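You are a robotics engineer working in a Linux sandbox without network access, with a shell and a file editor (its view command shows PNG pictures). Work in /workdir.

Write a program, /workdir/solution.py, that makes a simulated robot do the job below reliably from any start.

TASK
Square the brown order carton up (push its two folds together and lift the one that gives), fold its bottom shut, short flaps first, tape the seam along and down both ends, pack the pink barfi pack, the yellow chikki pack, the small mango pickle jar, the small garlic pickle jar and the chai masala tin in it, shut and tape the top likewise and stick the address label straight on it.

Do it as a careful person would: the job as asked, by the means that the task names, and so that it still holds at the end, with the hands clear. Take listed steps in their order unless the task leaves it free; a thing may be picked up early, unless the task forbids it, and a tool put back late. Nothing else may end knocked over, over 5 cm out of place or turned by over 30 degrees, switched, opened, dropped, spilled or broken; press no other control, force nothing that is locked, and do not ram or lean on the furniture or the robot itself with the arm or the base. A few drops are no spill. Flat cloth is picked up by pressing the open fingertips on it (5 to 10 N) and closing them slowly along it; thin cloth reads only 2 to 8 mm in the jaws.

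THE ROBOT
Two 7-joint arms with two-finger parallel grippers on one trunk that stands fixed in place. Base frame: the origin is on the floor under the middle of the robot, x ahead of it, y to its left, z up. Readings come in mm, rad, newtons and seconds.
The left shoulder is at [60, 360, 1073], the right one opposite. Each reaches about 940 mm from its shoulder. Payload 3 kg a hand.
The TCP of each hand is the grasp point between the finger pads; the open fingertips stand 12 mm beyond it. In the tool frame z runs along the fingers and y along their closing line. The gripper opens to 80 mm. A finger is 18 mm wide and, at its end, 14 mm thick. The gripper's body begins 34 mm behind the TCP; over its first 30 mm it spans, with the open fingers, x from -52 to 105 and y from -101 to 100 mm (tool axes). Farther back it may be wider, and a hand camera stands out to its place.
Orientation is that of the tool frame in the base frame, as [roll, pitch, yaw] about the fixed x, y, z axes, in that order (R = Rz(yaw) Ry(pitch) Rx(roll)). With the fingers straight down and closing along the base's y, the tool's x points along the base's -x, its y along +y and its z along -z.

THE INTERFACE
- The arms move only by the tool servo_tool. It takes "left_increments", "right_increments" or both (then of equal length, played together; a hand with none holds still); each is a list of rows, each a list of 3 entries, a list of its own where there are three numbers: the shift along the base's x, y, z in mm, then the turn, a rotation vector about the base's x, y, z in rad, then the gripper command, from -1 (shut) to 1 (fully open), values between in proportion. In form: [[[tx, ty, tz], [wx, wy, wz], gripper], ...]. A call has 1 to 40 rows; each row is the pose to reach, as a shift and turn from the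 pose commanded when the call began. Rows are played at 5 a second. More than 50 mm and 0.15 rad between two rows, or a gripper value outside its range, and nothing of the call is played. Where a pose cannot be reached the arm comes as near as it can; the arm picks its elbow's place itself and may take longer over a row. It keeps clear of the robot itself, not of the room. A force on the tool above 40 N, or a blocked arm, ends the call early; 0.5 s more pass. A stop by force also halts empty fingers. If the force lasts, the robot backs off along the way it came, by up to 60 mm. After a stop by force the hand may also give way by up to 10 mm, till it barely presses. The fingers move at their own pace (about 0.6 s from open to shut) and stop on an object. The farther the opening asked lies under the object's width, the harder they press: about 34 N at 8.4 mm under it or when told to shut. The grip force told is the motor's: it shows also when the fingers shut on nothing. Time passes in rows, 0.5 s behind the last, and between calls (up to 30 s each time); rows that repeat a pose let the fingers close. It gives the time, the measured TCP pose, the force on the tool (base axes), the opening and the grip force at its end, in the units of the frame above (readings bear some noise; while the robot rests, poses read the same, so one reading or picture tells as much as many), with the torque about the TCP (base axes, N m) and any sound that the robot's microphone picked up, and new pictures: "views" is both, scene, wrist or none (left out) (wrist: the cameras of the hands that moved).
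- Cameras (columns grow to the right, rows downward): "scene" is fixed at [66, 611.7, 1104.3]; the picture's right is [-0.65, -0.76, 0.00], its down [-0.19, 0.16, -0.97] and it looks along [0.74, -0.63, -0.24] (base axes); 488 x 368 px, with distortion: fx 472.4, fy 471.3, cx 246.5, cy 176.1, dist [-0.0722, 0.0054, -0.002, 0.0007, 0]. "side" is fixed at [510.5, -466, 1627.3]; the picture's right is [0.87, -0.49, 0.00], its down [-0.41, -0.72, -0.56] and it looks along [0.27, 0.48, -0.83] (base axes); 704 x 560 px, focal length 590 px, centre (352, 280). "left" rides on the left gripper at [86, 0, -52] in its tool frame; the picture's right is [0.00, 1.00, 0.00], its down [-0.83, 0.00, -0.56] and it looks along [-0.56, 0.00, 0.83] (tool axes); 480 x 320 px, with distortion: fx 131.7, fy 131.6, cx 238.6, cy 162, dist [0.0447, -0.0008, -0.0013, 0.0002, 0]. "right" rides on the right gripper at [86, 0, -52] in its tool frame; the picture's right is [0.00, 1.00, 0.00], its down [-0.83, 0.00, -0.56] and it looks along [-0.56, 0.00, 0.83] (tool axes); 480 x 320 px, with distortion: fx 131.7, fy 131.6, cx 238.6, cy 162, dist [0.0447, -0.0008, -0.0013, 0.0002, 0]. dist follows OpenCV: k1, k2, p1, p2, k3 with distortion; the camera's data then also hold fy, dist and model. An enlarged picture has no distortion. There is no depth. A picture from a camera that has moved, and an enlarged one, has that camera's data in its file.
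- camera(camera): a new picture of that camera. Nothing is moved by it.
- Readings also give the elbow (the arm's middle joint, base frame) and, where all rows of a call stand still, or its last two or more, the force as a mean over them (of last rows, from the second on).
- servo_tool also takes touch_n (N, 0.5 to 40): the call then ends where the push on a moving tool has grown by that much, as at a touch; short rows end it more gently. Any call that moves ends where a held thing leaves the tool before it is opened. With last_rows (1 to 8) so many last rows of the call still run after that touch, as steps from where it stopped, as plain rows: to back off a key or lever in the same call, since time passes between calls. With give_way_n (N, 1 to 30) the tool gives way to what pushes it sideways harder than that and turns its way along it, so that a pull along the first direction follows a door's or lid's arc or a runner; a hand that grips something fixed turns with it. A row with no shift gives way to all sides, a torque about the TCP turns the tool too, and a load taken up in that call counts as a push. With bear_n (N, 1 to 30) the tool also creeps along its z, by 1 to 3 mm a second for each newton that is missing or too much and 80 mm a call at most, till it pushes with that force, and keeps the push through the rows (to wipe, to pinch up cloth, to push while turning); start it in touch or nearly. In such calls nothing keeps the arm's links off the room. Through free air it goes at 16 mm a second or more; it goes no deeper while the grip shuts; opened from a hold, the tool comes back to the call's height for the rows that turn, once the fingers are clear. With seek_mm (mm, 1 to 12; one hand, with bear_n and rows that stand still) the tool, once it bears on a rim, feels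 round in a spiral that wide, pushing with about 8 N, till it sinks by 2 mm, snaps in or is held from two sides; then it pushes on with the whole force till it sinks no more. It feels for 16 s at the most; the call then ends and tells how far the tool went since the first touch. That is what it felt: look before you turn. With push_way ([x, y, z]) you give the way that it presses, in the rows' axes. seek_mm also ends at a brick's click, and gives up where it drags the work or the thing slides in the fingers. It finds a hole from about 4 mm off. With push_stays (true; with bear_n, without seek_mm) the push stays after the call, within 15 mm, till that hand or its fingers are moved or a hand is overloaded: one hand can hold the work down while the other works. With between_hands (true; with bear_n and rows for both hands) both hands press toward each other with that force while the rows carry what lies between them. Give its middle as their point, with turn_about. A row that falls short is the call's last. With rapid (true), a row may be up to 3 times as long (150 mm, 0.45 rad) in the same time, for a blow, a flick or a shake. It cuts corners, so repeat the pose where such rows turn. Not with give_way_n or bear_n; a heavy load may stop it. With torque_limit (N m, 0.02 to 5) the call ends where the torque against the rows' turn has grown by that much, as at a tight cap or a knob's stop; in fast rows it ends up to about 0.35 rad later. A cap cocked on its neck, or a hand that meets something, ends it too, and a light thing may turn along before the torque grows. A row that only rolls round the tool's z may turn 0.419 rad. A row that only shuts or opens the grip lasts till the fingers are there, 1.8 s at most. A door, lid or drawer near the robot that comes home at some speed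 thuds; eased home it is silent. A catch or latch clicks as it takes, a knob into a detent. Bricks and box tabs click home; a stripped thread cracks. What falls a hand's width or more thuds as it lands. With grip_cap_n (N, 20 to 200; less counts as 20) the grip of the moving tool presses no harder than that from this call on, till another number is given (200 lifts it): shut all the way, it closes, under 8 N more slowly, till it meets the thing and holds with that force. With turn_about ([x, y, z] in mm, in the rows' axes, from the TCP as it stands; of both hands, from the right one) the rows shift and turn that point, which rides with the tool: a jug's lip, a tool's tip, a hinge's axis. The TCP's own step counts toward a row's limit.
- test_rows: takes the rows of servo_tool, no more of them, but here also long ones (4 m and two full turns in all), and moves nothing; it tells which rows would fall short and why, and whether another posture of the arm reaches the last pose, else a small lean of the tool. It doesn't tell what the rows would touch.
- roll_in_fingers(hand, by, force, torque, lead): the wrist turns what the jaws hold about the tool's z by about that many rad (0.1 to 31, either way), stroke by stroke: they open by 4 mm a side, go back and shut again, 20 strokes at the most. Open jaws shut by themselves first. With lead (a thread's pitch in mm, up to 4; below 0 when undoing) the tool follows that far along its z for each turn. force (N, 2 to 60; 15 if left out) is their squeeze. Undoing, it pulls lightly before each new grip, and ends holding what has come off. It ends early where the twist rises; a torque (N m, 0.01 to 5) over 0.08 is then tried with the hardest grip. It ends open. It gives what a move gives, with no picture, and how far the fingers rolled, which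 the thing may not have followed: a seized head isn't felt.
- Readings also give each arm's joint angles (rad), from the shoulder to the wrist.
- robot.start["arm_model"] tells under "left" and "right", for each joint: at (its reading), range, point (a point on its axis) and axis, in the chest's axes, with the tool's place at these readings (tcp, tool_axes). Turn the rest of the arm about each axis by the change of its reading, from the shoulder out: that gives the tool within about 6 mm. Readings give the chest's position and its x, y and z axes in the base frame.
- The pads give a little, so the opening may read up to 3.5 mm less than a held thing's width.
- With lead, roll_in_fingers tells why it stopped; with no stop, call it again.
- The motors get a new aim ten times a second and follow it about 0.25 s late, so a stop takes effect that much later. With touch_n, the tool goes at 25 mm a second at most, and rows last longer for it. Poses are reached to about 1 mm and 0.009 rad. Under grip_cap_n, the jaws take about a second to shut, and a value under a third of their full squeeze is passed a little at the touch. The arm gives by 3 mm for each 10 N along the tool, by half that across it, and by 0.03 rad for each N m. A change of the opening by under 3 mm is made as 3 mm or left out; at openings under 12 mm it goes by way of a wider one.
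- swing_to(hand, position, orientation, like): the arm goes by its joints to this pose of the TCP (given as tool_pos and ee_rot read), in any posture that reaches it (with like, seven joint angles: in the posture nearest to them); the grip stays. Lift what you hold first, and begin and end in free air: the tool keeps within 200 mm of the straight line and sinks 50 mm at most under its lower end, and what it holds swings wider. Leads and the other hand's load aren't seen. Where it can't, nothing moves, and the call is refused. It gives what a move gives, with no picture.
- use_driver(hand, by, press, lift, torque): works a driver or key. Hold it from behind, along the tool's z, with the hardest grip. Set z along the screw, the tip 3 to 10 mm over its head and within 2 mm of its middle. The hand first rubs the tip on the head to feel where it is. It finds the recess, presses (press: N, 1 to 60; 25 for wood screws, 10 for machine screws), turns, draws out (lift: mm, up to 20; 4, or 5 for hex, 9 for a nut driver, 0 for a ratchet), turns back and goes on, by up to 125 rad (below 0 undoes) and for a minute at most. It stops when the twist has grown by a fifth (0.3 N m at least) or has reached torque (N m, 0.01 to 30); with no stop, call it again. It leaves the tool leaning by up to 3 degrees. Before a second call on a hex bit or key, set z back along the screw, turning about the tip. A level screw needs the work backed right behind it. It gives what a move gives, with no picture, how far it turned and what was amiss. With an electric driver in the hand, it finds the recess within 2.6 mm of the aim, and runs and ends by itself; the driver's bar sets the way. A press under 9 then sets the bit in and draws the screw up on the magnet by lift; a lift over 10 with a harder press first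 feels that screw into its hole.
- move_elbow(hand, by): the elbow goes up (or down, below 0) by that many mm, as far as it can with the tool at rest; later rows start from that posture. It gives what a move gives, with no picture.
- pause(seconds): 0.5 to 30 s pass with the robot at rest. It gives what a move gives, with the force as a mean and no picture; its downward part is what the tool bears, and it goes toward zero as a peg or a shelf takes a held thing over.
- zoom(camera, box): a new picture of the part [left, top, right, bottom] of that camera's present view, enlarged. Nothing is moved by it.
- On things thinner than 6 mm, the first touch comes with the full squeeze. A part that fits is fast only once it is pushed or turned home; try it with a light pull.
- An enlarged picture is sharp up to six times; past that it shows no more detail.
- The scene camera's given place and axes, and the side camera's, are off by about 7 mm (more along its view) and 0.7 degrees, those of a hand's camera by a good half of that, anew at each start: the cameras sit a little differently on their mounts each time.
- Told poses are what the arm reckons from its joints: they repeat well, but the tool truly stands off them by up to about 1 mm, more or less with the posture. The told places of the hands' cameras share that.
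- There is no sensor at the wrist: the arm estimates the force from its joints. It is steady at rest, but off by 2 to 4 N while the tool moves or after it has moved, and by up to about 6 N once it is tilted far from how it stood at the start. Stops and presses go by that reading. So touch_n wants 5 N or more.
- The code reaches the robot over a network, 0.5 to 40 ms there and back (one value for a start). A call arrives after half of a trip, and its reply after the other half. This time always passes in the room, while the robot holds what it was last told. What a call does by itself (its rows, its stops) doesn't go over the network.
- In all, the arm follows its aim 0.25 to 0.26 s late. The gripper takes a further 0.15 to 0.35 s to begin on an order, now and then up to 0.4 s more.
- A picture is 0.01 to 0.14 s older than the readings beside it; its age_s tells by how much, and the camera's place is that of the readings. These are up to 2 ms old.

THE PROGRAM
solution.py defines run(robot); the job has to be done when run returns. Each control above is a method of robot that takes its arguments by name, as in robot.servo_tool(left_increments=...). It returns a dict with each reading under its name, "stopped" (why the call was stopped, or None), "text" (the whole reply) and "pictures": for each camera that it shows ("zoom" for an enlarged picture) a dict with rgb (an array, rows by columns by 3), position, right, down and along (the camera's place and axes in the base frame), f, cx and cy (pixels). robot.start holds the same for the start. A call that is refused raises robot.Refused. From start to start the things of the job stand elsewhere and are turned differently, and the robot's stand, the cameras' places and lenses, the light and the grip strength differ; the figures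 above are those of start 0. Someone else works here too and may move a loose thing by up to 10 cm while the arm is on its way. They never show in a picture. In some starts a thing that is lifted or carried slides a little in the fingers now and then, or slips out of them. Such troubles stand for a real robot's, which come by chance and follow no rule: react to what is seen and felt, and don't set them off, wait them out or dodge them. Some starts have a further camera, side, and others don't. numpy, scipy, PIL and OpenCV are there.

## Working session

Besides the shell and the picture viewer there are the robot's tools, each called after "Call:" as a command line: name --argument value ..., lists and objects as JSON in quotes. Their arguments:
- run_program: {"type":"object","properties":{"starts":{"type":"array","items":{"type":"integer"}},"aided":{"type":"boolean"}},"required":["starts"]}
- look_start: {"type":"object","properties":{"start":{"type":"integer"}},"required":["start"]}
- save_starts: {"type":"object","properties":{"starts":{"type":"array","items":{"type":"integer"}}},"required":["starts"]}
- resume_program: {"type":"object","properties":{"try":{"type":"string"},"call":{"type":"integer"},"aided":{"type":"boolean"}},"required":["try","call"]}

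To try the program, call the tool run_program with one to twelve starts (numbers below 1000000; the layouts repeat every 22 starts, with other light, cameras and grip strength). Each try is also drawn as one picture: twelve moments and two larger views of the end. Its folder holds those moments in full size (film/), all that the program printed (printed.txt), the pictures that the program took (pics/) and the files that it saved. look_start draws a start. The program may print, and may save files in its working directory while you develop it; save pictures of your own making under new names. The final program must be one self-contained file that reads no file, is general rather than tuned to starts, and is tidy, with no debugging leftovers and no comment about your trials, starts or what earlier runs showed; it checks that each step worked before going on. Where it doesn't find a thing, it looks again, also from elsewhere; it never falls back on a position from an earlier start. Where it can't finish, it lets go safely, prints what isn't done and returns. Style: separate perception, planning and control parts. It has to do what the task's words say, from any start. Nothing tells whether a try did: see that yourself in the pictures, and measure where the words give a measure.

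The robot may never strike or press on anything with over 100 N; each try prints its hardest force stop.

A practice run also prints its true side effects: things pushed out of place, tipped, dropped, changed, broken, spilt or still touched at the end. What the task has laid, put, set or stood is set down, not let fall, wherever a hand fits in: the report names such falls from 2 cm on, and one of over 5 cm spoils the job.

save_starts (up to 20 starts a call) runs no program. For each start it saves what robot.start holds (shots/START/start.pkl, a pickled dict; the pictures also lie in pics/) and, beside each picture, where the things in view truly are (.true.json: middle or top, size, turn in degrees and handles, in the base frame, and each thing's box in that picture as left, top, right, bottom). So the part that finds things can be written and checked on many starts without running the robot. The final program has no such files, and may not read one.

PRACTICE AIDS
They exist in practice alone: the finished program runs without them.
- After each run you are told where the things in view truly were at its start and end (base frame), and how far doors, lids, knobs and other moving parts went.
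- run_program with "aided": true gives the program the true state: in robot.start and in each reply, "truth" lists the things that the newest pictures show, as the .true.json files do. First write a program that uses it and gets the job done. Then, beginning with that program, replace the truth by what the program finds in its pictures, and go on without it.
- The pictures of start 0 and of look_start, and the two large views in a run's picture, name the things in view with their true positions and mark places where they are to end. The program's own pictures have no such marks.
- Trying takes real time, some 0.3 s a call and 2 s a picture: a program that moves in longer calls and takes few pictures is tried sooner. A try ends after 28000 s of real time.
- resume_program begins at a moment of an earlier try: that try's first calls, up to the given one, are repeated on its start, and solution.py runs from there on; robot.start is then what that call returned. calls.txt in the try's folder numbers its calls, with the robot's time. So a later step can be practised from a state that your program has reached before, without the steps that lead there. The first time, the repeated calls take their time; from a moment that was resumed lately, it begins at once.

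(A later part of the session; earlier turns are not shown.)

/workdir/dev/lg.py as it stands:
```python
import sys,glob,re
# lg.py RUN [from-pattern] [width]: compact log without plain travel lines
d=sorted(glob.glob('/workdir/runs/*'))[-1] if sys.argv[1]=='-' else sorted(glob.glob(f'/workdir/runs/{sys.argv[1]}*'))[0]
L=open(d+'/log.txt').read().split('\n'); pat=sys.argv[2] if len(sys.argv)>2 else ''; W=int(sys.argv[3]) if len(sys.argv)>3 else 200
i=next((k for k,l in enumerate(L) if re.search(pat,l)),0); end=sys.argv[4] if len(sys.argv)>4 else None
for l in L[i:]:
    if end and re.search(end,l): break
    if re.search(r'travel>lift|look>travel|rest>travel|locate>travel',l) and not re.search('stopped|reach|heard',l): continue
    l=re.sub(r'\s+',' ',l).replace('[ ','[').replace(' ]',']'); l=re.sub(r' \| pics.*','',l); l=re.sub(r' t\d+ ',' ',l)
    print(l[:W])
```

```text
truly, parts that move: brown order carton back wall turns from 90 (shut) to 0 (open) degrees: 178 at the start, 47.5 to 178 on the way, 90.2 at the end; brown order carton right bottom flap turns from 90 (shut) to 0 (open) degrees: -0 at the start, -0 to 115.5 on the way, 89.7 at the end; brown order carton back bottom flap turns from 90 (shut) to 0 (open) degrees: 0 at the start, -0.2 to 90.3 on the way, 90 at the end; brown order carton back top flap turns from 90 (shut) to 0 (open) degrees: 0 at the start, -0.1 to 90.3 on the way, 90.1 at the end; brown order carton left bottom flap turns from 90 (shut) to 0 (open) degrees: 0 at the start, 0 to 116.4 on the way, 89.7 at the end; brown order carton front bottom flap turns from 90 (shut) to 0 (open) degrees: 0 at the start, -0.2 to 90.3 on the way, 90 at the end; brown order carton front top flap turns from 90 (shut) to 0 (open) degrees: 0 at the start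, 0 to 90.3 on the way, 90.2 at the end; brown order carton left wall turns from 90 (shut) to 0 (open) degrees: 2 at the start, 2 to 132.5 on the way, 89.8 at the end
Trouble in trying to stick the label on: stopped in row 1 (right hand): the force on the tool passed its limit at 40 N (the readings are from after the stop); the commanded pose is now the measured one

start 6: the program ran to its end; ended at 613 s after 263 calls; force stops 0; side effects: none; picture: runs/083_start6/film.png
truly, at the start (base frame, mm): brown order carton middle [691.0, 17.0, 742.0], turned -86.0 degrees; pink barfi pack middle [851.0, 333.0, 758.0], turned 16.0 degrees; brown order carton inside top [646.0, 14.0, 828.0], turned -86.0 degrees; yellow chikki pack middle [905.0, 219.0, 755.0], turned -11.0 degrees; small mango pickle jar middle [677.0, 187.0, 761.0], turned -97.0 degrees; small garlic pickle jar middle [681.0, 325.0, 761.0], turned -88.0 degrees; chai masala tin middle [791.0, 222.0, 761.0], turned -109.0 degrees; address label middle [912.0, -354.0, 815.0], turned -88.0 degrees; brown order carton back bottom flap middle [608.0, -158.0, 752.0], turned to 0.0 degrees (shut 90.0, open 0.0); brown order carton right bottom flap middle [615.0, -193.0, 745.0], turned to -0.0 degrees (shut 90.0, open 0.0); brown order carton back wall middle [702.0, -152.0, 752.0], turned to 178.0 degrees (shut 90.0, open 0.0); brown order carton right wall middle [704.0, -187.0, 745.0], turned to 2.0 degrees (shut 90.0, open 0.0); brown order carton back top flap middle [796.0, -146.0, 752.0], turned to 0.0 degrees (shut 90.0, open 0.0); brown order carton front bottom flap middle [597.0, 11.0, 742.0], turned to 0.0 degrees (shut 90.0, open 0.0); brown order carton right top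 flap middle [794.0, -181.0, 745.0], turned to -0.0 degrees (shut 90.0, open 0.0); brown order carton left bottom flap middle [598.0, 46.0, 749.0], turned to 0.0 degrees (shut 90.0, open 0.0)
truly, at the end (base frame, mm): brown order carton middle [638.0, -144.0, 876.0], turned -20.0 degrees; pink barfi pack middle [851.0, 333.0, 758.0], turned 16.0 degrees; brown order carton inside top [667.0, -62.0, 921.0], turned -20.0 degrees; yellow chikki pack middle [905.0, 219.0, 755.0], turned -11.0 degrees; small mango pickle jar middle [677.0, 187.0, 761.0], turned -97.0 degrees; small garlic pickle jar middle [681.0, 325.0, 761.0], turned -88.0 degrees; chai masala tin middle [791.0, 222.0, 761.0], turned -109.0 degrees; address label middle [912.0, -354.0, 815.0], turned -88.0 degrees; brown order carton front bottom flap middle [650.0, -112.0, 953.0], turned to 52.8 degrees (shut 90.0, open 0.0); brown order carton back bottom flap middle [685.0, -13.0, 953.0], turned to 52.8 degrees (shut 90.0, open 0.0); brown order carton left bottom flap middle [593.0, -36.0, 925.0], turned to 87.5 degrees (shut 90.0, open 0.0); brown order carton left wall middle [553.0, -21.0, 876.0], turned to 89.9 degrees (shut 90.0, open 0.0); brown order carton back wall middle [697.0, 20.0, 876.0], turned to 90.1 degrees (shut 90.0, open 0.0); brown order carton right bottom flap middle [741.0, -89.0, 925.0], turned to 87.5 degrees (shut 90.0, open 0.0); brown order carton front top flap middle [638.0, -143.0, 783.0], turned to 0.7 degrees (shut 90.0, open 0.0); brown order carton right wall middle [782.0, -103.0, 876.0], turned to 89.9 degrees (shut 90.0, open 0.0)
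truly, parts that move: brown order carton back bottom flap turns from 90 (shut) to 0 (open) degrees: 0 at the start, -0.1 to 90.3 on the way, 52.8 at the end; brown order carton right bottom flap turns from 90 (shut) to 0 (open) degrees: -0 at the start, -0 to 115.5 on the way, 87.5 at the end; brown order carton back wall turns from 90 (shut) to 0 (open) degrees: 178 at the start, 47.5 to 178 on the way, 90.1 at the end; brown order carton right wall turns from 90 (shut) to 0 (open) degrees: 2 at the start, 2 to 132.5 on the way, 89.9 at the end; brown order carton back top flap turns from 90 (shut) to 0 (open) degrees: 0 at the start, -0.6 to 6.9 on the way, 1.1 at the end; brown order carton front bottom flap turns from 90 (shut) to 0 (open) degrees: 0 at the start, -0.3 to 90.3 on the way, 52.8 at the end; brown order carton right top flap turns from 90 (shut) to 0 (open) degrees: -0 at the start, -0 to 0.2 on the way, 0.1 at the end; brown order carton left bottom flap turns from 90 (shut) to 0 (open) degrees: 0 at the start, 0 to 115.8 on the way, 87.5 at the end
Trouble in trying to tape the bottom: a pose is out of reach
Trouble in trying to tape the bottom: a pose is out of reach
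Trouble in trying to tape the bottom: a pose is out of reach
Trouble in trying to tape the bottom: a pose is out of reach
Not done: tape the bottom; tip it on its end; stand it upright; pack the goods; fold the top's short flaps; fold the top's long flaps; tape the top; stick the label on; smooth the label; bring the hands clear

start 7: the program ran to its end; ended at 1271 s after 546 calls; force stops 0; side effects: none; picture: runs/083_start7/film.png
truly, at the start (base frame, mm): brown order carton middle [721.0, 48.0, 742.0], turned -97.0 degrees; pink barfi pack middle [876.0, 322.0, 758.0], turned -8.0 degrees; brown order carton inside top [677.0, 54.0, 828.0], turned -97.0 degrees; yellow chikki pack middle [859.0, 233.0, 755.0], turned 0.0 degrees; small mango pickle jar middle [626.0, 244.0, 761.0], turned -90.0 degrees; small garlic pickle jar middle [699.0, 377.0, 761.0], turned -65.0 degrees; chai masala tin middle [713.0, 269.0, 761.0], turned -76.0 degrees; address label middle [833.0, -321.0, 815.0], turned -83.0 degrees; brown order carton back bottom flap middle [607.0, -108.0, 752.0], turned to 0.0 degrees (shut 90.0, open 0.0); brown order carton back wall middle [700.0, -120.0, 752.0], turned to 178.0 degrees (shut 90.0, open 0.0); brown order carton back top flap middle [793.0, -132.0, 752.0], turned to 0.0 degrees (shut 90.0, open 0.0); label feeder middle [858.0, -317.0, 777.0], turned -83.0 degrees; brown order carton front bottom flap middle [628.0, 60.0, 742.0], turned to 0.0 degrees (shut 90.0, open 0.0); brown order carton left bottom flap middle [637.0, 95.0, 749.0], turned to 0.0 degrees (shut 90.0, open 0.0); red tape gun middle [766.0, -480.0, 769.0], turned 9.0 degrees; brown order carton left wall middle [726.0, 83.0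, 749.0], turned to 2.0 degrees (shut 90.0, open 0.0)
truly, at the end (base frame, mm): brown order carton middle [537.0, -83.0, 792.0], turned 144.0 degrees; pink barfi pack middle [679.0, -46.0, 765.0], turned -126.0 degrees; brown order carton inside top [589.0, -13.0, 748.0], turned 144.0 degrees; yellow chikki pack middle [606.0, 9.0, 758.0], turned -126.0 degrees; small mango pickle jar middle [564.0, -55.0, 765.0], turned 145.0 degrees; small garlic pickle jar middle [533.0, 61.0, 769.0], turned 171.0 degrees; chai masala tin middle [503.0, 13.0, 768.0], turned -23.0 degrees; address label middle [564.0, -47.0, 845.0], turned -126.0 degrees; brown order carton right top flap middle [525.0, 34.0, 839.0], turned to 89.9 degrees (shut 90.0, open 0.0); brown order carton right wall middle [490.0, 59.0, 792.0], turned to 89.6 degrees (shut 90.0, open 0.0); brown order carton back top flap middle [614.0, 22.0, 843.0], turned to 90.1 degrees (shut 90.0, open 0.0); brown order carton back wall middle [639.0, 57.0, 792.0], turned to 90.4 degrees (shut 90.0, open 0.0); brown order carton front top flap middle [563.0, -48.0, 843.0], turned to 90.2 degrees (shut 90.0, open 0.0); brown order carton left top flap middle [652.0, -60.0, 839.0], turned to 89.9 degrees (shut 90.0, open 0.0); red tape gun middle [768.0, -479.0, 769.0], turned 9.0 degrees; brown order carton left wall middle [687.0, -85.0, 792.0], turned to 89.6 degrees (shut 90.0, open 0.0)
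truly, parts that move: brown order carton back bottom flap turns from 90 (shut) to 0 (open) degrees: 0 at the start, -0.1 to 90.3 on the way, 90 at the end; brown order carton back wall turns from 90 (shut) to 0 (open) degrees: 178 at the start, 47.4 to 178 on the way, 90.4 at the end; brown order carton back top flap turns from 90 (shut) to 0 (open) degrees: 0 at the start, -0.3 to 90.3 on the way, 90.1 at the end; brown order carton front bottom flap turns from 90 (shut) to 0 (open) degrees: 0 at the start, -0.2 to 90.3 on the way, 90 at the end; brown order carton left bottom flap turns from 90 (shut) to 0 (open) degrees: 0 at the start, 0 to 116.5 on the way, 89.7 at the end; brown order carton left wall turns from 90 (shut) to 0 (open) degrees: 2 at the start, 2 to 132.6 on the way, 89.6 at the end; brown order carton front top flap turns from 90 (shut) to 0 (open) degrees: 0 at the start, 0 to 90.3 on the way, 90.2 at the end; brown order carton left top flap turns from 90 (shut) to 0 (open) degrees: 0 at the start, -1.5 to 114.5 on the way, 89.9 at the end
Trouble in trying to stick the label on: stopped in row 6 (right hand): the held thing left the tool; the commanded pose is now the measured one

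start 8: the program ran to its end; ended at 1204 s after 510 calls; force stops 0; side effects: none; picture: runs/083_start8/film.png
truly, at the start (base frame, mm): brown order carton middle [700.0, 55.0, 742.0], turned -96.0 degrees; pink barfi pack middle [758.0, 374.0, 758.0], turned -16.0 degrees; brown order carton inside top [655.0, 60.0, 828.0], turned -96.0 degrees; yellow chikki pack middle [842.0, 267.0, 755.0], turned -26.0 degrees; small mango pickle jar middle [642.0, 227.0, 761.0], turned -94.0 degrees; small garlic pickle jar middle [616.0, 330.0, 761.0], turned -114.0 degrees; chai masala tin middle [726.0, 283.0, 761.0], turned -97.0 degrees; address label middle [899.0, -205.0, 815.0], turned -106.0 degrees; brown order carton back wall middle [683.0, -114.0, 752.0], turned to 178.0 degrees (shut 90.0, open 0.0); brown order carton back bottom flap middle [590.0, -105.0, 752.0], turned to 0.0 degrees (shut 90.0, open 0.0); brown order carton back top flap middle [776.0, -123.0, 752.0], turned to 0.0 degrees (shut 90.0, open 0.0); brown order carton front bottom flap middle [606.0, 65.0, 742.0], turned to 0.0 degrees (shut 90.0, open 0.0); label feeder middle [924.0, -212.0, 777.0], turned -106.0 degrees; brown order carton left wall middle [703.0, 90.0, 749.0], turned to 2.0 degrees (shut 90.0, open 0.0); brown order carton front top flap middle [793.0, 46.0, 742.0], turned to 0.0 degrees (shut 90.0, open 0.0); brown order carton left bottom flap middle [614.0, 99.0, 749.0], turned to 0.0 degrees (shut 90.0, open 0.0)
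truly, at the end (base frame, mm): brown order carton middle [575.0, -93.0, 792.0], turned 157.0 degrees; pink barfi pack middle [704.0, -25.0, 765.0], turned -112.0 degrees; yellow chikki pack middle [625.0, 9.0, 758.0], turned -112.0 degrees; small mango pickle jar middle [538.0, 47.0, 769.0], turned 149.0 degrees; small garlic pickle jar middle [597.0, -63.0, 765.0], turned 133.0 degrees; chai masala tin middle [517.0, -9.0, 768.0], turned -31.0 degrees; address label middle [603.0, -59.0, 845.0], turned -114.0 degrees; brown order carton right top flap middle [536.0, 17.0, 839.0], turned to 89.9 degrees (shut 90.0, open 0.0); brown order carton back top flap middle [625.0, 27.0, 843.0], turned to 90.1 degrees (shut 90.0, open 0.0); brown order carton back wall middle [642.0, 67.0, 792.0], turned to 90.3 degrees (shut 90.0, open 0.0); brown order carton right wall middle [496.0, 34.0, 792.0], turned to 89.7 degrees (shut 90.0, open 0.0); brown order carton front top flap middle [592.0, -54.0, 843.0], turned to 90.2 degrees (shut 90.0, open 0.0); red tape gun middle [751.0, -467.0, 769.0], turned -3.0 degrees; brown order carton left top flap middle [681.0, -44.0, 839.0], turned to 89.9 degrees (shut 90.0, open 0.0); brown order carton back bottom flap middle [625.0, 27.0, 742.0], turned to 90.0 degrees (shut 90.0, open 0.0)
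truly, parts that move: brown order carton back wall turns from 90 (shut) to 0 (open) degrees: 178 at the start, 47.6 to 178 on the way, 90.3 at the end; brown order carton back bottom flap turns from 90 (shut) to 0 (open) degrees: 0 at the start, -0.2 to 90.3 on the way, 90 at the end; brown order carton back top flap turns from 90 (shut) to 0 (open) degrees: 0 at the start, -0.1 to 90.3 on the way, 90.1 at the end; brown order carton front bottom flap turns from 90 (shut) to 0 (open) degrees: 0 at the start, -0.3 to 90.3 on the way, 90 at the end; brown order carton left wall turns from 90 (shut) to 0 (open) degrees: 2 at the start, 2 to 132.4 on the way, 89.7 at the end; brown order carton front top flap turns from 90 (shut) to 0 (open) degrees: 0 at the start, 0 to 90.3 on the way, 90.2 at the end; brown order carton left bottom flap turns from 90 (shut) to 0 (open) degrees: 0 at the start, -0.1 to 116.1 on the way, 89.7 at the end; brown order carton left top flap turns from 90 (shut) to 0 (open) degrees: 0 at the start, -2.4 to 114.8 on the way, 89.9 at the end

start 9: the program ran to its end; ended at 1439 s after 640 calls; force stops 0; side effects: none; picture: runs/083_start9/film.png
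truly, at the start (base frame, mm): brown order carton middle [729.0, 22.0, 742.0], turned -94.0 degrees; pink barfi pack middle [781.0, 338.0, 758.0], turned 9.0 degrees; brown order carton inside top [684.0, 25.0, 828.0], turned -94.0 degrees; yellow chikki pack middle [899.0, 244.0, 755.0], turned 8.0 degrees; small mango pickle jar middle [649.0, 222.0, 761.0], turned -90.0 degrees; small garlic pickle jar middle [638.0, 329.0, 761.0], turned -87.0 degrees; chai masala tin middle [780.0, 231.0, 761.0], turned -123.0 degrees; address label middle [919.0, -222.0, 815.0], turned -85.0 degrees; brown order carton back bottom flap middle [622.0, -140.0, 752.0], turned to 0.0 degrees (shut 90.0, open 0.0); brown order carton right bottom flap middle [623.0, -176.0, 745.0], turned to -0.0 degrees (shut 90.0, open 0.0); brown order carton back wall middle [716.0, -147.0, 752.0], turned to 178.0 degrees (shut 90.0, open 0.0); brown order carton right wall middle [713.0, -183.0, 745.0], turned to 2.0 degrees (shut 90.0, open 0.0); brown order carton back top flap middle [809.0, -154.0, 752.0], turned to 0.0 degrees (shut 90.0, open 0.0); brown order carton right top flap middle [803.0, -189.0, 745.0], turned to -0.0 degrees (shut 90.0, open 0.0); brown order carton front bottom flap middle [635.0, 29.0, 742.0], turned to 0.0 degrees (shut 90.0, open 0.0); brown order carton left bottom flap middle [642.0, 64.0, 749.0], turned to 0.0 degrees (shut 90.0, open 0.0)
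truly, at the end (base frame, mm): brown order carton middle [550.0, -93.0, 792.0], turned 142.0 degrees; pink barfi pack middle [694.0, -58.0, 765.0], turned -128.0 degrees; brown order carton inside top [603.0, -24.0, 748.0], turned 142.0 degrees; yellow chikki pack middle [623.0, -2.0, 758.0], turned -128.0 degrees; small mango pickle jar middle [550.0, 54.0, 769.0], turned 136.0 degrees; small garlic pickle jar middle [578.0, -66.0, 765.0], turned 146.0 degrees; chai masala tin middle [516.0, 4.0, 768.0], turned -67.0 degrees; address label middle [582.0, -63.0, 845.0], turned -128.0 degrees; brown order carton right top flap middle [541.0, 24.0, 839.0], turned to 89.9 degrees (shut 90.0, open 0.0); brown order carton right wall middle [507.0, 51.0, 792.0], turned to 89.9 degrees (shut 90.0, open 0.0); brown order carton back top flap middle [630.0, 10.0, 843.0], turned to 90.1 degrees (shut 90.0, open 0.0); brown order carton front top flap middle [576.0, -59.0, 843.0], turned to 90.2 degrees (shut 90.0, open 0.0); red tape gun middle [755.0, -378.0, 769.0], turned 6.0 degrees; brown order carton back wall middle [657.0, 44.0, 792.0], turned to 90.1 degrees (shut 90.0, open 0.0); brown order carton left top flap middle [665.0, -73.0, 839.0], turned to 89.9 degrees (shut 90.0, open 0.0); brown order carton left wall middle [699.0, -99.0, 792.0], turned to 89.9 degrees (shut 90.0, open 0.0)
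truly, parts that move: brown order carton back bottom flap turns from 90 (shut) to 0 (open) degrees: 0 at the start, -0.2 to 90.3 on the way, 90 at the end; brown order carton right bottom flap turns from 90 (shut) to 0 (open) degrees: -0 at the start, -0.2 to 115.4 on the way, 89.7 at the end; brown order carton back wall turns from 90 (shut) to 0 (open) degrees: 178 at the start, 47.5 to 178 on the way, 90.1 at the end; brown order carton right wall turns from 90 (shut) to 0 (open) degrees: 2 at the start, 2 to 132.5 on the way, 89.9 at the end; brown order carton back top flap turns from 90 (shut) to 0 (open) degrees: 0 at the start, -0.5 to 90.3 on the way, 90.1 at the end; brown order carton right top flap turns from 90 (shut) to 0 (open) degrees: -0 at the start, -1.1 to 114.1 on the way, 89.9 at the end; brown order carton front bottom flap turns from 90 (shut) to 0 (open) degrees: 0 at the start, -0.3 to 90.3 on the way, 90 at the end; brown order carton left bottom flap turns from 90 (shut) to 0 (open) degrees: 0 at the start, 0 to 116.2 on the way, 89.7 at the end
Trouble in trying to tape the bottom: the tape didn't take on the far end
Trouble in trying to pack the goods: stopped in row 3 (left hand): the held thing left the tool; the commanded pose is now the measured one
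Trouble in trying to tape the top: the tape didn't take on the far end
Trouble in trying to stick the label on: stopped in row 6 (right hand): the held thing left the tool; the commanded pose is now the measured one

start 10: the program ran to its end; ended at 1205 s after 518 calls; force stops 0; side effects: none; picture: runs/083_start10/film.png
truly, at the start (base frame, mm): brown order carton middle [736.0, 47.0, 742.0], turned -87.0 degrees; pink barfi pack middle [801.0, 327.0, 758.0], turned -5.0 degrees; brown order carton inside top [692.0, 45.0, 828.0], turned -87.0 degrees; yellow chikki pack middle [867.0, 236.0, 755.0], turned 18.0 degrees; small mango pickle jar middle [629.0, 224.0, 761.0], turned -104.0 degrees; small garlic pickle jar middle [620.0, 356.0, 761.0], turned -58.0 degrees; chai masala tin middle [762.0, 224.0, 761.0], turned -88.0 degrees; address label middle [772.0, -304.0, 815.0], turned -88.0 degrees; brown order carton back bottom flap middle [650.0, -127.0, 752.0], turned to 0.0 degrees (shut 90.0, open 0.0); brown order carton right bottom flap middle [656.0, -161.0, 745.0], turned to -0.0 degrees (shut 90.0, open 0.0); brown order carton back wall middle [744.0, -122.0, 752.0], turned to 178.0 degrees (shut 90.0, open 0.0); brown order carton front bottom flap middle [643.0, 43.0, 742.0], turned to 0.0 degrees (shut 90.0, open 0.0); brown order carton left bottom flap middle [645.0, 78.0, 749.0], turned to 0.0 degrees (shut 90.0, open 0.0); label feeder middle [798.0, -303.0, 777.0], turned -88.0 degrees; brown order carton left wall middle [735.0, 82.0, 749.0], turned to 2.0 degrees (shut 90.0, open 0.0); brown order carton back top flap middle [838.0, -118.0, 752.0], turned to 0.0 degrees (shut 90.0, open 0.0)
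truly, at the end (base frame, mm): brown order carton middle [563.0, -100.0, 792.0], turned 145.0 degrees; pink barfi pack middle [705.0, -59.0, 765.0], turned -125.0 degrees; brown order carton inside top [613.0, -29.0, 748.0], turned 145.0 degrees; yellow chikki pack middle [631.0, -6.0, 758.0], turned -125.0 degrees; small mango pickle jar middle [556.0, 45.0, 769.0], turned 137.0 degrees; small garlic pickle jar middle [588.0, -70.0, 765.0], turned 178.0 degrees; chai masala tin middle [521.0, -5.0, 768.0], turned -27.0 degrees; address label middle [601.0, -76.0, 845.0], turned -126.0 degrees; brown order carton right top flap middle [549.0, 16.0, 839.0], turned to 89.9 degrees (shut 90.0, open 0.0); brown order carton right wall middle [514.0, 41.0, 792.0], turned to 89.9 degrees (shut 90.0, open 0.0); brown order carton back top flap middle [638.0, 6.0, 843.0], turned to 90.1 degrees (shut 90.0, open 0.0); brown order carton front top flap middle [588.0, -65.0, 843.0], turned to 90.2 degrees (shut 90.0, open 0.0); red tape gun middle [731.0, -480.0, 769.0], turned 14.0 degrees; brown order carton back wall middle [663.0, 42.0, 792.0], turned to 90.1 degrees (shut 90.0, open 0.0); brown order carton left top flap middle [678.0, -74.0, 839.0], turned to 89.9 degrees (shut 90.0, open 0.0); label feeder middle [799.0, -303.0, 777.0], turned -88.0 degrees
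truly, parts that move: brown order carton back bottom flap turns from 90 (shut) to 0 (open) degrees: 0 at the start, 0 to 90.3 on the way, 90 at the end; brown order carton right bottom flap turns from 90 (shut) to 0 (open) degrees: -0 at the start, -0 to 115.6 on the way, 89.7 at the end; brown order carton back wall turns from 90 (shut) to 0 (open) degrees: 178 at the start, 47.4 to 178 on the way, 90.1 at the end; brown order carton front bottom flap turns from 90 (shut) to 0 (open) degrees: 0 at the start, -0.1 to 90.3 on the way, 90 at the end; brown order carton left bottom flap turns from 90 (shut) to 0 (open) degrees: 0 at the start, 0 to 116 on the way, 89.7 at the end; brown order carton left wall turns from 90 (shut) to 0 (open) degrees: 2 at the start, 2 to 132.6 on the way, 89.9 at the end; brown order carton back top flap turns from 90 (shut) to 0 (open) degrees: 0 at the start, -1.1 to 90.3 on the way, 90.1 at the end; brown order carton front top flap turns from 90 (shut) to 0 (open) degrees: 0 at the start, 0 to 90.3 on the way, 90.2 at the end

start 11: the program ran to its end; ended at 1390 s after 620 calls; force stops 1, the hardest at 40 N; side effects: none; picture: runs/083_start11/film.png
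truly, at the start (base frame, mm): brown order carton middle [696.0, 47.0, 742.0], turned -92.0 degrees; pink barfi pack middle [760.0, 356.0, 758.0], turned 24.0 degrees; brown order carton inside top [651.0, 49.0, 828.0], turned -92.0 degrees; yellow chikki pack middle [857.0, 216.0, 755.0], turned 0.0 degrees; small mango pickle jar middle [651.0, 247.0, 761.0], turned -72.0 degrees; small garlic pickle jar middle [603.0, 350.0, 761.0], turned -116.0 degrees; chai masala tin middle [763.0, 227.0, 761.0], turned -79.0 degrees; address label middle [799.0, -324.0, 815.0], turned -89.0 degrees; brown order carton back wall middle [689.0, -122.0, 752.0], turned to 178.0 degrees (shut 90.0, open 0.0); brown order carton back bottom flap middle [595.0, -118.0, 752.0], turned to 0.0 degrees (shut 90.0, open 0.0); brown order carton right bottom flap middle [597.0, -154.0, 745.0], turned to -0.0 degrees (shut 90.0, open 0.0); brown order carton back top flap middle [782.0, -126.0, 752.0], turned to 0.0 degrees (shut 90.0, open 0.0); brown order carton left bottom flap middle [607.0, 86.0, 749.0], turned to 0.0 degrees (shut 90.0, open 0.0); brown order carton front bottom flap middle [602.0, 51.0, 742.0], turned to 0.0 degrees (shut 90.0, open 0.0); brown order carton left wall middle [697.0, 82.0, 749.0], turned to 2.0 degrees (shut 90.0, open 0.0); label feeder middle [825.0, -323.0, 777.0], turned -89.0 degrees
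truly, at the end (base frame, mm): brown order carton middle [639.0, -139.0, 792.0], turned 156.0 degrees; pink barfi pack middle [770.0, -69.0, 765.0], turned -114.0 degrees; brown order carton inside top [674.0, -59.0, 748.0], turned 156.0 degrees; yellow chikki pack middle [686.0, -32.0, 758.0], turned -114.0 degrees; small mango pickle jar middle [601.0, 5.0, 769.0], turned 172.0 degrees; small garlic pickle jar middle [654.0, -103.0, 765.0], turned 129.0 degrees; chai masala tin middle [581.0, -46.0, 768.0], turned -16.0 degrees; address label middle [521.0, -389.0, 1016.0], turned -90.0 degrees; brown order carton front top flap middle [657.0, -99.0, 843.0], turned to 90.2 degrees (shut 90.0, open 0.0); red tape gun middle [744.0, -457.0, 769.0], turned 1.0 degrees; brown order carton right top flap middle [602.0, -27.0, 839.0], turned to 90.0 degrees (shut 90.0, open 0.0); brown order carton right wall middle [563.0, -10.0, 792.0], turned to 89.7 degrees (shut 90.0, open 0.0); brown order carton back top flap middle [692.0, -19.0, 843.0], turned to 90.3 degrees (shut 90.0, open 0.0); label feeder middle [827.0, -323.0, 777.0], turned -89.0 degrees; brown order carton left top flap middle [746.0, -91.0, 839.0], turned to 90.0 degrees (shut 90.0, open 0.0); brown order carton back wall middle [709.0, 20.0, 792.0], turned to 90.3 degrees (shut 90.0, open 0.0)
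truly, parts that move: brown order carton back wall turns from 90 (shut) to 0 (open) degrees: 178 at the start, 47.4 to 178 on the way, 90.3 at the end; brown order carton back bottom flap turns from 90 (shut) to 0 (open) degrees: 0 at the start, 0 to 90.3 on the way, 90 at the end; brown order carton right bottom flap turns from 90 (shut) to 0 (open) degrees: -0 at the start, -0 to 115.9 on the way, 89.7 at the end; brown order carton back top flap turns from 90 (shut) to 0 (open) degrees: 0 at the start, -0.3 to 90.3 on the way, 90.3 at the end; brown order carton left bottom flap turns from 90 (shut) to 0 (open) degrees: 0 at the start, 0 to 116.4 on the way, 89.7 at the end; brown order carton front bottom flap turns from 90 (shut) to 0 (open) degrees: 0 at the start, 0 to 90.3 on the way, 90 at the end; brown order carton left wall turns from 90 (shut) to 0 (open) degrees: 2 at the start, 2 to 132.6 on the way, 89.7 at the end; brown order carton front top flap turns from 90 (shut) to 0 (open) degrees: 0 at the start, 0 to 90.3 on the way, 90.2 at the end
Trouble in trying to pack the goods: stopped in row 3 (left hand): the held thing left the tool; the commanded pose is now the measured one
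Trouble in trying to pack the goods: stopped in row 4 (left hand): the held thing left the tool; the commanded pose is now the measured one
Trouble in trying to stick the label on: stopped in row 1 (right hand): the force on the tool passed its limit at 40 N (the readings are from after the stop); the commanded pose is now the measured one
Trouble in trying to stick the label on: the label isn't on the carton
Trouble in trying to stick the label on: the address label isn't to be seen
Trouble in trying to stick the label on: the address label isn't to be seen
Not done: stick the label on; smooth the label; bring the hands clear

start 12: the program ran to its end; ended at 1489 s after 704 calls; force stops 0; side effects: order label is still touched; picture: runs/083_start12/film.png
truly, at the start (base frame, mm): brown order carton middle [695.0, 50.0, 742.0], turned -94.0 degrees; pink barfi pack middle [850.0, 358.0, 758.0], turned 2.0 degrees; brown order carton inside top [651.0, 53.0, 828.0], turned -94.0 degrees; yellow chikki pack middle [847.0, 236.0, 755.0], turned 12.0 degrees; small mango pickle jar middle [649.0, 247.0, 761.0], turned -85.0 degrees; small garlic pickle jar middle [734.0, 386.0, 761.0], turned -63.0 degrees; chai masala tin middle [735.0, 271.0, 761.0], turned -87.0 degrees; address label middle [854.0, -319.0, 815.0], turned -87.0 degrees; brown order carton left bottom flap middle [608.0, 91.0, 749.0], turned to 0.0 degrees (shut 90.0, open 0.0); brown order carton back bottom flap middle [590.0, -113.0, 752.0], turned to 0.0 degrees (shut 90.0, open 0.0); brown order carton right bottom flap middle [591.0, -148.0, 745.0], turned to -0.0 degrees (shut 90.0, open 0.0); brown order carton front bottom flap middle [602.0, 57.0, 742.0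], turned to 0.0 degrees (shut 90.0, open 0.0); brown order carton left wall middle [698.0, 85.0, 749.0], turned to 2.0 degrees (shut 90.0, open 0.0); brown order carton back wall middle [683.0, -120.0, 752.0], turned to 178.0 degrees (shut 90.0, open 0.0); brown order carton right wall middle [681.0, -155.0, 745.0], turned to 2.0 degrees (shut 90.0, open 0.0); brown order carton left top flap middle [788.0, 78.0, 749.0], turned to 0.0 degrees (shut 90.0, open 0.0)
truly, at the end (base frame, mm): brown order carton middle [639.0, -129.0, 792.0], turned 160.0 degrees; pink barfi pack middle [765.0, -53.0, 765.0], turned -110.0 degrees; brown order carton inside top [669.0, -48.0, 748.0], turned 160.0 degrees; yellow chikki pack middle [680.0, -21.0, 758.0], turned -110.0 degrees; small mango pickle jar middle [653.0, -93.0, 765.0], turned 165.0 degrees; small garlic pickle jar middle [594.0, 12.0, 769.0], turned -174.0 degrees; chai masala tin middle [574.0, -45.0, 768.0], turned -15.0 degrees; address label middle [518.0, -374.0, 1015.0], turned -82.0 degrees; brown order carton front top flap middle [654.0, -89.0, 843.0], turned to 90.2 degrees (shut 90.0, open 0.0); brown order carton right top flap middle [596.0, -21.0, 839.0], turned to 90.0 degrees (shut 90.0, open 0.0); red tape gun middle [761.0, -463.0, 769.0], turned -3.0 degrees; brown order carton right wall middle [555.0, -6.0, 792.0], turned to 90.0 degrees (shut 90.0, open 0.0); brown order carton back top flap middle [685.0, -7.0, 843.0], turned to 90.2 degrees (shut 90.0, open 0.0); brown order carton back wall middle [700.0, 33.0, 792.0], turned to 90.0 degrees (shut 90.0, open 0.0); brown order carton left top flap middle [743.0, -75.0, 839.0], turned to 90.0 degrees (shut 90.0, open 0.0)
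truly, parts that move: brown order carton left bottom flap turns from 90 (shut) to 0 (open) degrees: 0 at the start, 0 to 115.5 on the way, 89.7 at the end; brown order carton back bottom flap turns from 90 (shut) to 0 (open) degrees: 0 at the start, 0 to 90.3 on the way, 90 at the end; brown order carton right bottom flap turns from 90 (shut) to 0 (open) degrees: -0 at the start, -0 to 116.7 on the way, 89.7 at the end; brown order carton front bottom flap turns from 90 (shut) to 0 (open) degrees: 0 at the start, -0.2 to 90.3 on the way, 90 at the end; brown order carton left wall turns from 90 (shut) to 0 (open) degrees: 2 at the start, 2 to 132.4 on the way, 90 at the end; brown order carton back wall turns from 90 (shut) to 0 (open) degrees: 178 at the start, 47.6 to 178 on the way, 90 at the end; brown order carton right wall turns from 90 (shut) to 0 (open) degrees: 2 at the start, 2 to 132.4 on the way, 90 at the end; brown order carton left top flap turns from 90 (shut) to 0 (open) degrees: 0 at the start, -1.6 to 115 on the way, 90 at the end
Trouble in trying to tape the bottom: stopped in row 8 (right hand): the held thing left the tool; the commanded pose is now the measured one
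Trouble in trying to tape the bottom: stopped in row 13 (right hand): the held thing left the tool; the commanded pose is now the measured one
Trouble in trying to tape the bottom: stopped in row 5 (right hand): the held thing left the tool; the commanded pose is now the measured one
Trouble in trying to stick the label on: the label isn't on the carton
Trouble in trying to stick the label on: the address label isn't to be seen
Trouble in trying to stick the label on: the address label isn't to be seen
Trouble in trying to stick the label on: the address label isn't to be seen
Not done: stick the label on; smooth the label; bring the hands clear
```

```bash
cd /workdir/dev; for s in 2 4 7 8 12; do echo "=== $s"; python3 lg.py 083_start$s "== 17" 190 "== 18|!!" | sed 's/ | .*in\[/ in[/' | cut -c1-150; done
```

```text
=== 2
== 17 stick the label on #468 t1123
 plan_labelling -> (664.7,-55.4,-23.9) 0.0s
 find_thing address label -> (749.2,-309.7,4.5) | [748.0, -311.0, 815.0]y-86.0t0
#477 stick_label>travel r[661.7 -317.4 860.3] F[1.7 -1.6 -0.9] w39.9 
#478 g>stick_label r[696.9 -314.2 832.4] F[2.4 -1.1 -0.8] w39.9 
#479 stick_label>grip r[696.9 -314.2 834.3] F[-0.8 -0.8 2.8] w1.5 g23.9 
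#480 g>stick_label r[671.9 -315.9 902.8] F[0.7 -0.6 -2.] w0.1 
#482 lay_label>travel r[639.6 -91.3 985.3] F[1.3 0.3 0.] w0.1 
#483 stick_label>lay_label r[607.4 -76.3 875.6] F[0.7 -0.7 3.2] w1.1 
#484 lay_label>grip r[608.7 -77.3 874.] F[0.3 0.5 1.5] w12.3 g0.4 
#485 stick_label>lay_label r[572.1 -61.8 873.8] F[1.3 0.2 0.6] w12.2 
#486 stick_label>lay_label r[562.7 -57.2 958.2] F[1.4 0.4 -0.2] w12.2 
 find_carton -> (659.5,-53.3,-24.7) skew88.7 [108.4 106.1 101.4 111.1] in[660.0, -54.0, 748.0]y155.0 btof=90 ftof=90 rtof=90 ltof=90 bwa=90 rwa=90 lwa
 find_thing address label -> (655.7,-97.7,-23.8) | [656.0, -98.0, 845.0]y-114.0t0
 find_label address label -> (655.7,-97.7,-23.8) | [656.0, -98.0, 845.0]y-114.0t0
=== 4
== 17 stick the label on #448 t1098
 plan_labelling -> (664.3,-51.4,-20.9) 0.0s
 find_thing address label -> (832.7,-306.5,0.7) | [832.0, -308.0, 815.0]y-89.0t0
#457 stick_label>travel r[744.4 -306.5 860.6] F[-1.6 -0.1 0.1] w40.0 
#458 g>stick_label r[779.9 -306.8 832.6] F[-2.5 -1.3 -1.1] w40.0 
#459 stick_label>grip r[777.3 -306.8 838.8] F[0.1 -0.3 5.8] w0.2 g43.0 stopped in row 1 (right hand): the force on the tool passed its limit at 40 N (
=== 7
== 17 stick the label on #467 t1127
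 plan_labelling -> (671.2,-49.3,-21.5) 0.0s
 find_thing address label -> (831.0,-321.4,6.6) | [833.0, -321.0, 815.0]y-83.0t0
#476 stick_label>travel r[743.6 -331.1 860.3] F[-2. 2.2 0.5] w40.0 
#477 g>stick_label r[778.8 -327.7 831.9] F[-1. 1.5 0.2] w40.0 
#478 stick_label>grip r[778.1 -327.7 834.7] F[-4.2 0.2 5.5] w1.0 g28.3 
#479 g>stick_label r[763.1 -329.3 850.5] F[0. -0.1 0.2] w0.0 stopped in row 6 (right hand): the held thing left the tool; the commanded pose is now th
=== 8
== 17 stick the label on #448 t1097
 plan_labelling -> (670.0,-20.0,0.0) 0.0s
#452 drag>travel r[679.5 -55.5 889.1] F[0.1 0.5 0.1] w79.9 
#453 stick_label>drag r[679.4 -56.2 859.9] F[-0.2 -0.3 -0.3] w79.9 
#454 drag>bear r[679.7 -56.2 856.6] F[-4.7 -4.1 20.9] w79.9 
#455 drag>bear r[674. -22. 856.5] F[4.9 -8.3 18.6] w79.9 
 find_carton -> (673.1,-30.5,-11.3) skew89.8 [92.5 129. 101.8 117.1] in[673.0, -30.0, 748.0]y169.0 ftof=90 btof=90 ltof=90 rtof=90 bwa=90 lwa=90 rwa=9
 find_thing address label -> (900.2,-205.5,-15.6) | [899.0, -205.0, 815.0]y-106.0t0
#468 stick_label>travel r[816.1 -181.2 859.7] F[1.4 -2.3 1.5] w39.9 
#469 g>stick_label r[850.2 -191.4 832.5] F[0.8 -2.5 -1.3] w39.9 
#470 stick_label>grip r[850. -189.4 838.5] F[-2.2 -0.4 8.5] w0.3 g41.3 
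#471 g>stick_label r[825.6 -184.5 902.1] F[1.8 -1.8 -1.] w0.3 
#473 lay_label>travel r[656.6 -70.4 985.2] F[0.3 -1.5 -0.1] w0.3 
#474 stick_label>lay_label r[624.3 -64.2 878.3] F[6. -3.1 9.3] w1.3 
#475 lay_label>grip r[626.2 -64.9 881.5] F[1.6 -0.7 -0.8] w12.2 g0.0 
#476 stick_label>lay_label r[584.1 -56.5 872.9] F[1.9 -1.1 0.8] w12.2 
#477 stick_label>lay_label r[573.9 -54.1 957.7] F[1. -1.4 -1.4] w12.2 
 find_carton -> (664.0,-29.1,-11.3) skew89.7 [92.5 129. 101.8 117.1] in[664.0, -28.0, 748.0]y169.0 btof=90 ftof=90 rtof=90 ltof=90 bwa=90 rwa=90 lwa=9
 find_thing address label -> (667.8,-76.7,-12.0) | [668.0, -74.0, 845.0]y-102.0t0
 find_label address label -> (667.8,-76.7,-12.0) | [668.0, -74.0, 845.0]y-102.0t0
=== 12
== 17 stick the label on #568 t1287
 plan_labelling -> (669.8,-48.5,-20.4) 0.0s
 find_thing address label -> (854.9,-319.5,3.0) | [854.0, -319.0, 815.0]y-87.0t0
#577 stick_label>travel r[766.9 -323.2 861.1] F[-3.6 -1.7 2.6] w40.0 
#578 g>stick_label r[801.8 -321.2 833.] F[-3.1 -1.9 1.6] w40.0 
#579 stick_label>grip r[802.2 -321.6 832.] F[-3.1 -1.4 1.2] w4.2 g45.1 
#580 g>stick_label r[777.3 -322.6 902.2] F[-3.7 -1.9 0.4] w4.2 
#582 lay_label>travel r[646.3 -85.1 985.2] F[-1.8 -1. 3.1] w4.2 
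#583 stick_label>lay_label r[614.9 -73. 873.6] F[-1. -1.1 1.2] w4.2 
#584 lay_label>grip r[614.9 -73. 873.6] F[-1.1 -1.1 1.2] w13.4 g4.8 
#585 stick_label>lay_label r[577.1 -59.5 873.2] F[-0.9 -1.4 1.2] w12.8 
#586 stick_label>lay_label r[568.4 -56. 957.5] F[-1.8 -1.4 -0.6] w12.5 
 find_carton -> (669.6,-48.5,-20.4) skew89.8 [90.3 90.2 96.9 88.9] in[669.0, -48.0, 748.0]y160.0 ftof=90 btof=90 rtof=90 ltof=90 bwa=90 rwa=90 lwa=90 
 find_thing address label -> None | [725.0, -154.0, 1018.0]y-79.0t45
 find_label address label -> None | [725.0, -154.0, 1018.0]y-79.0t45
```

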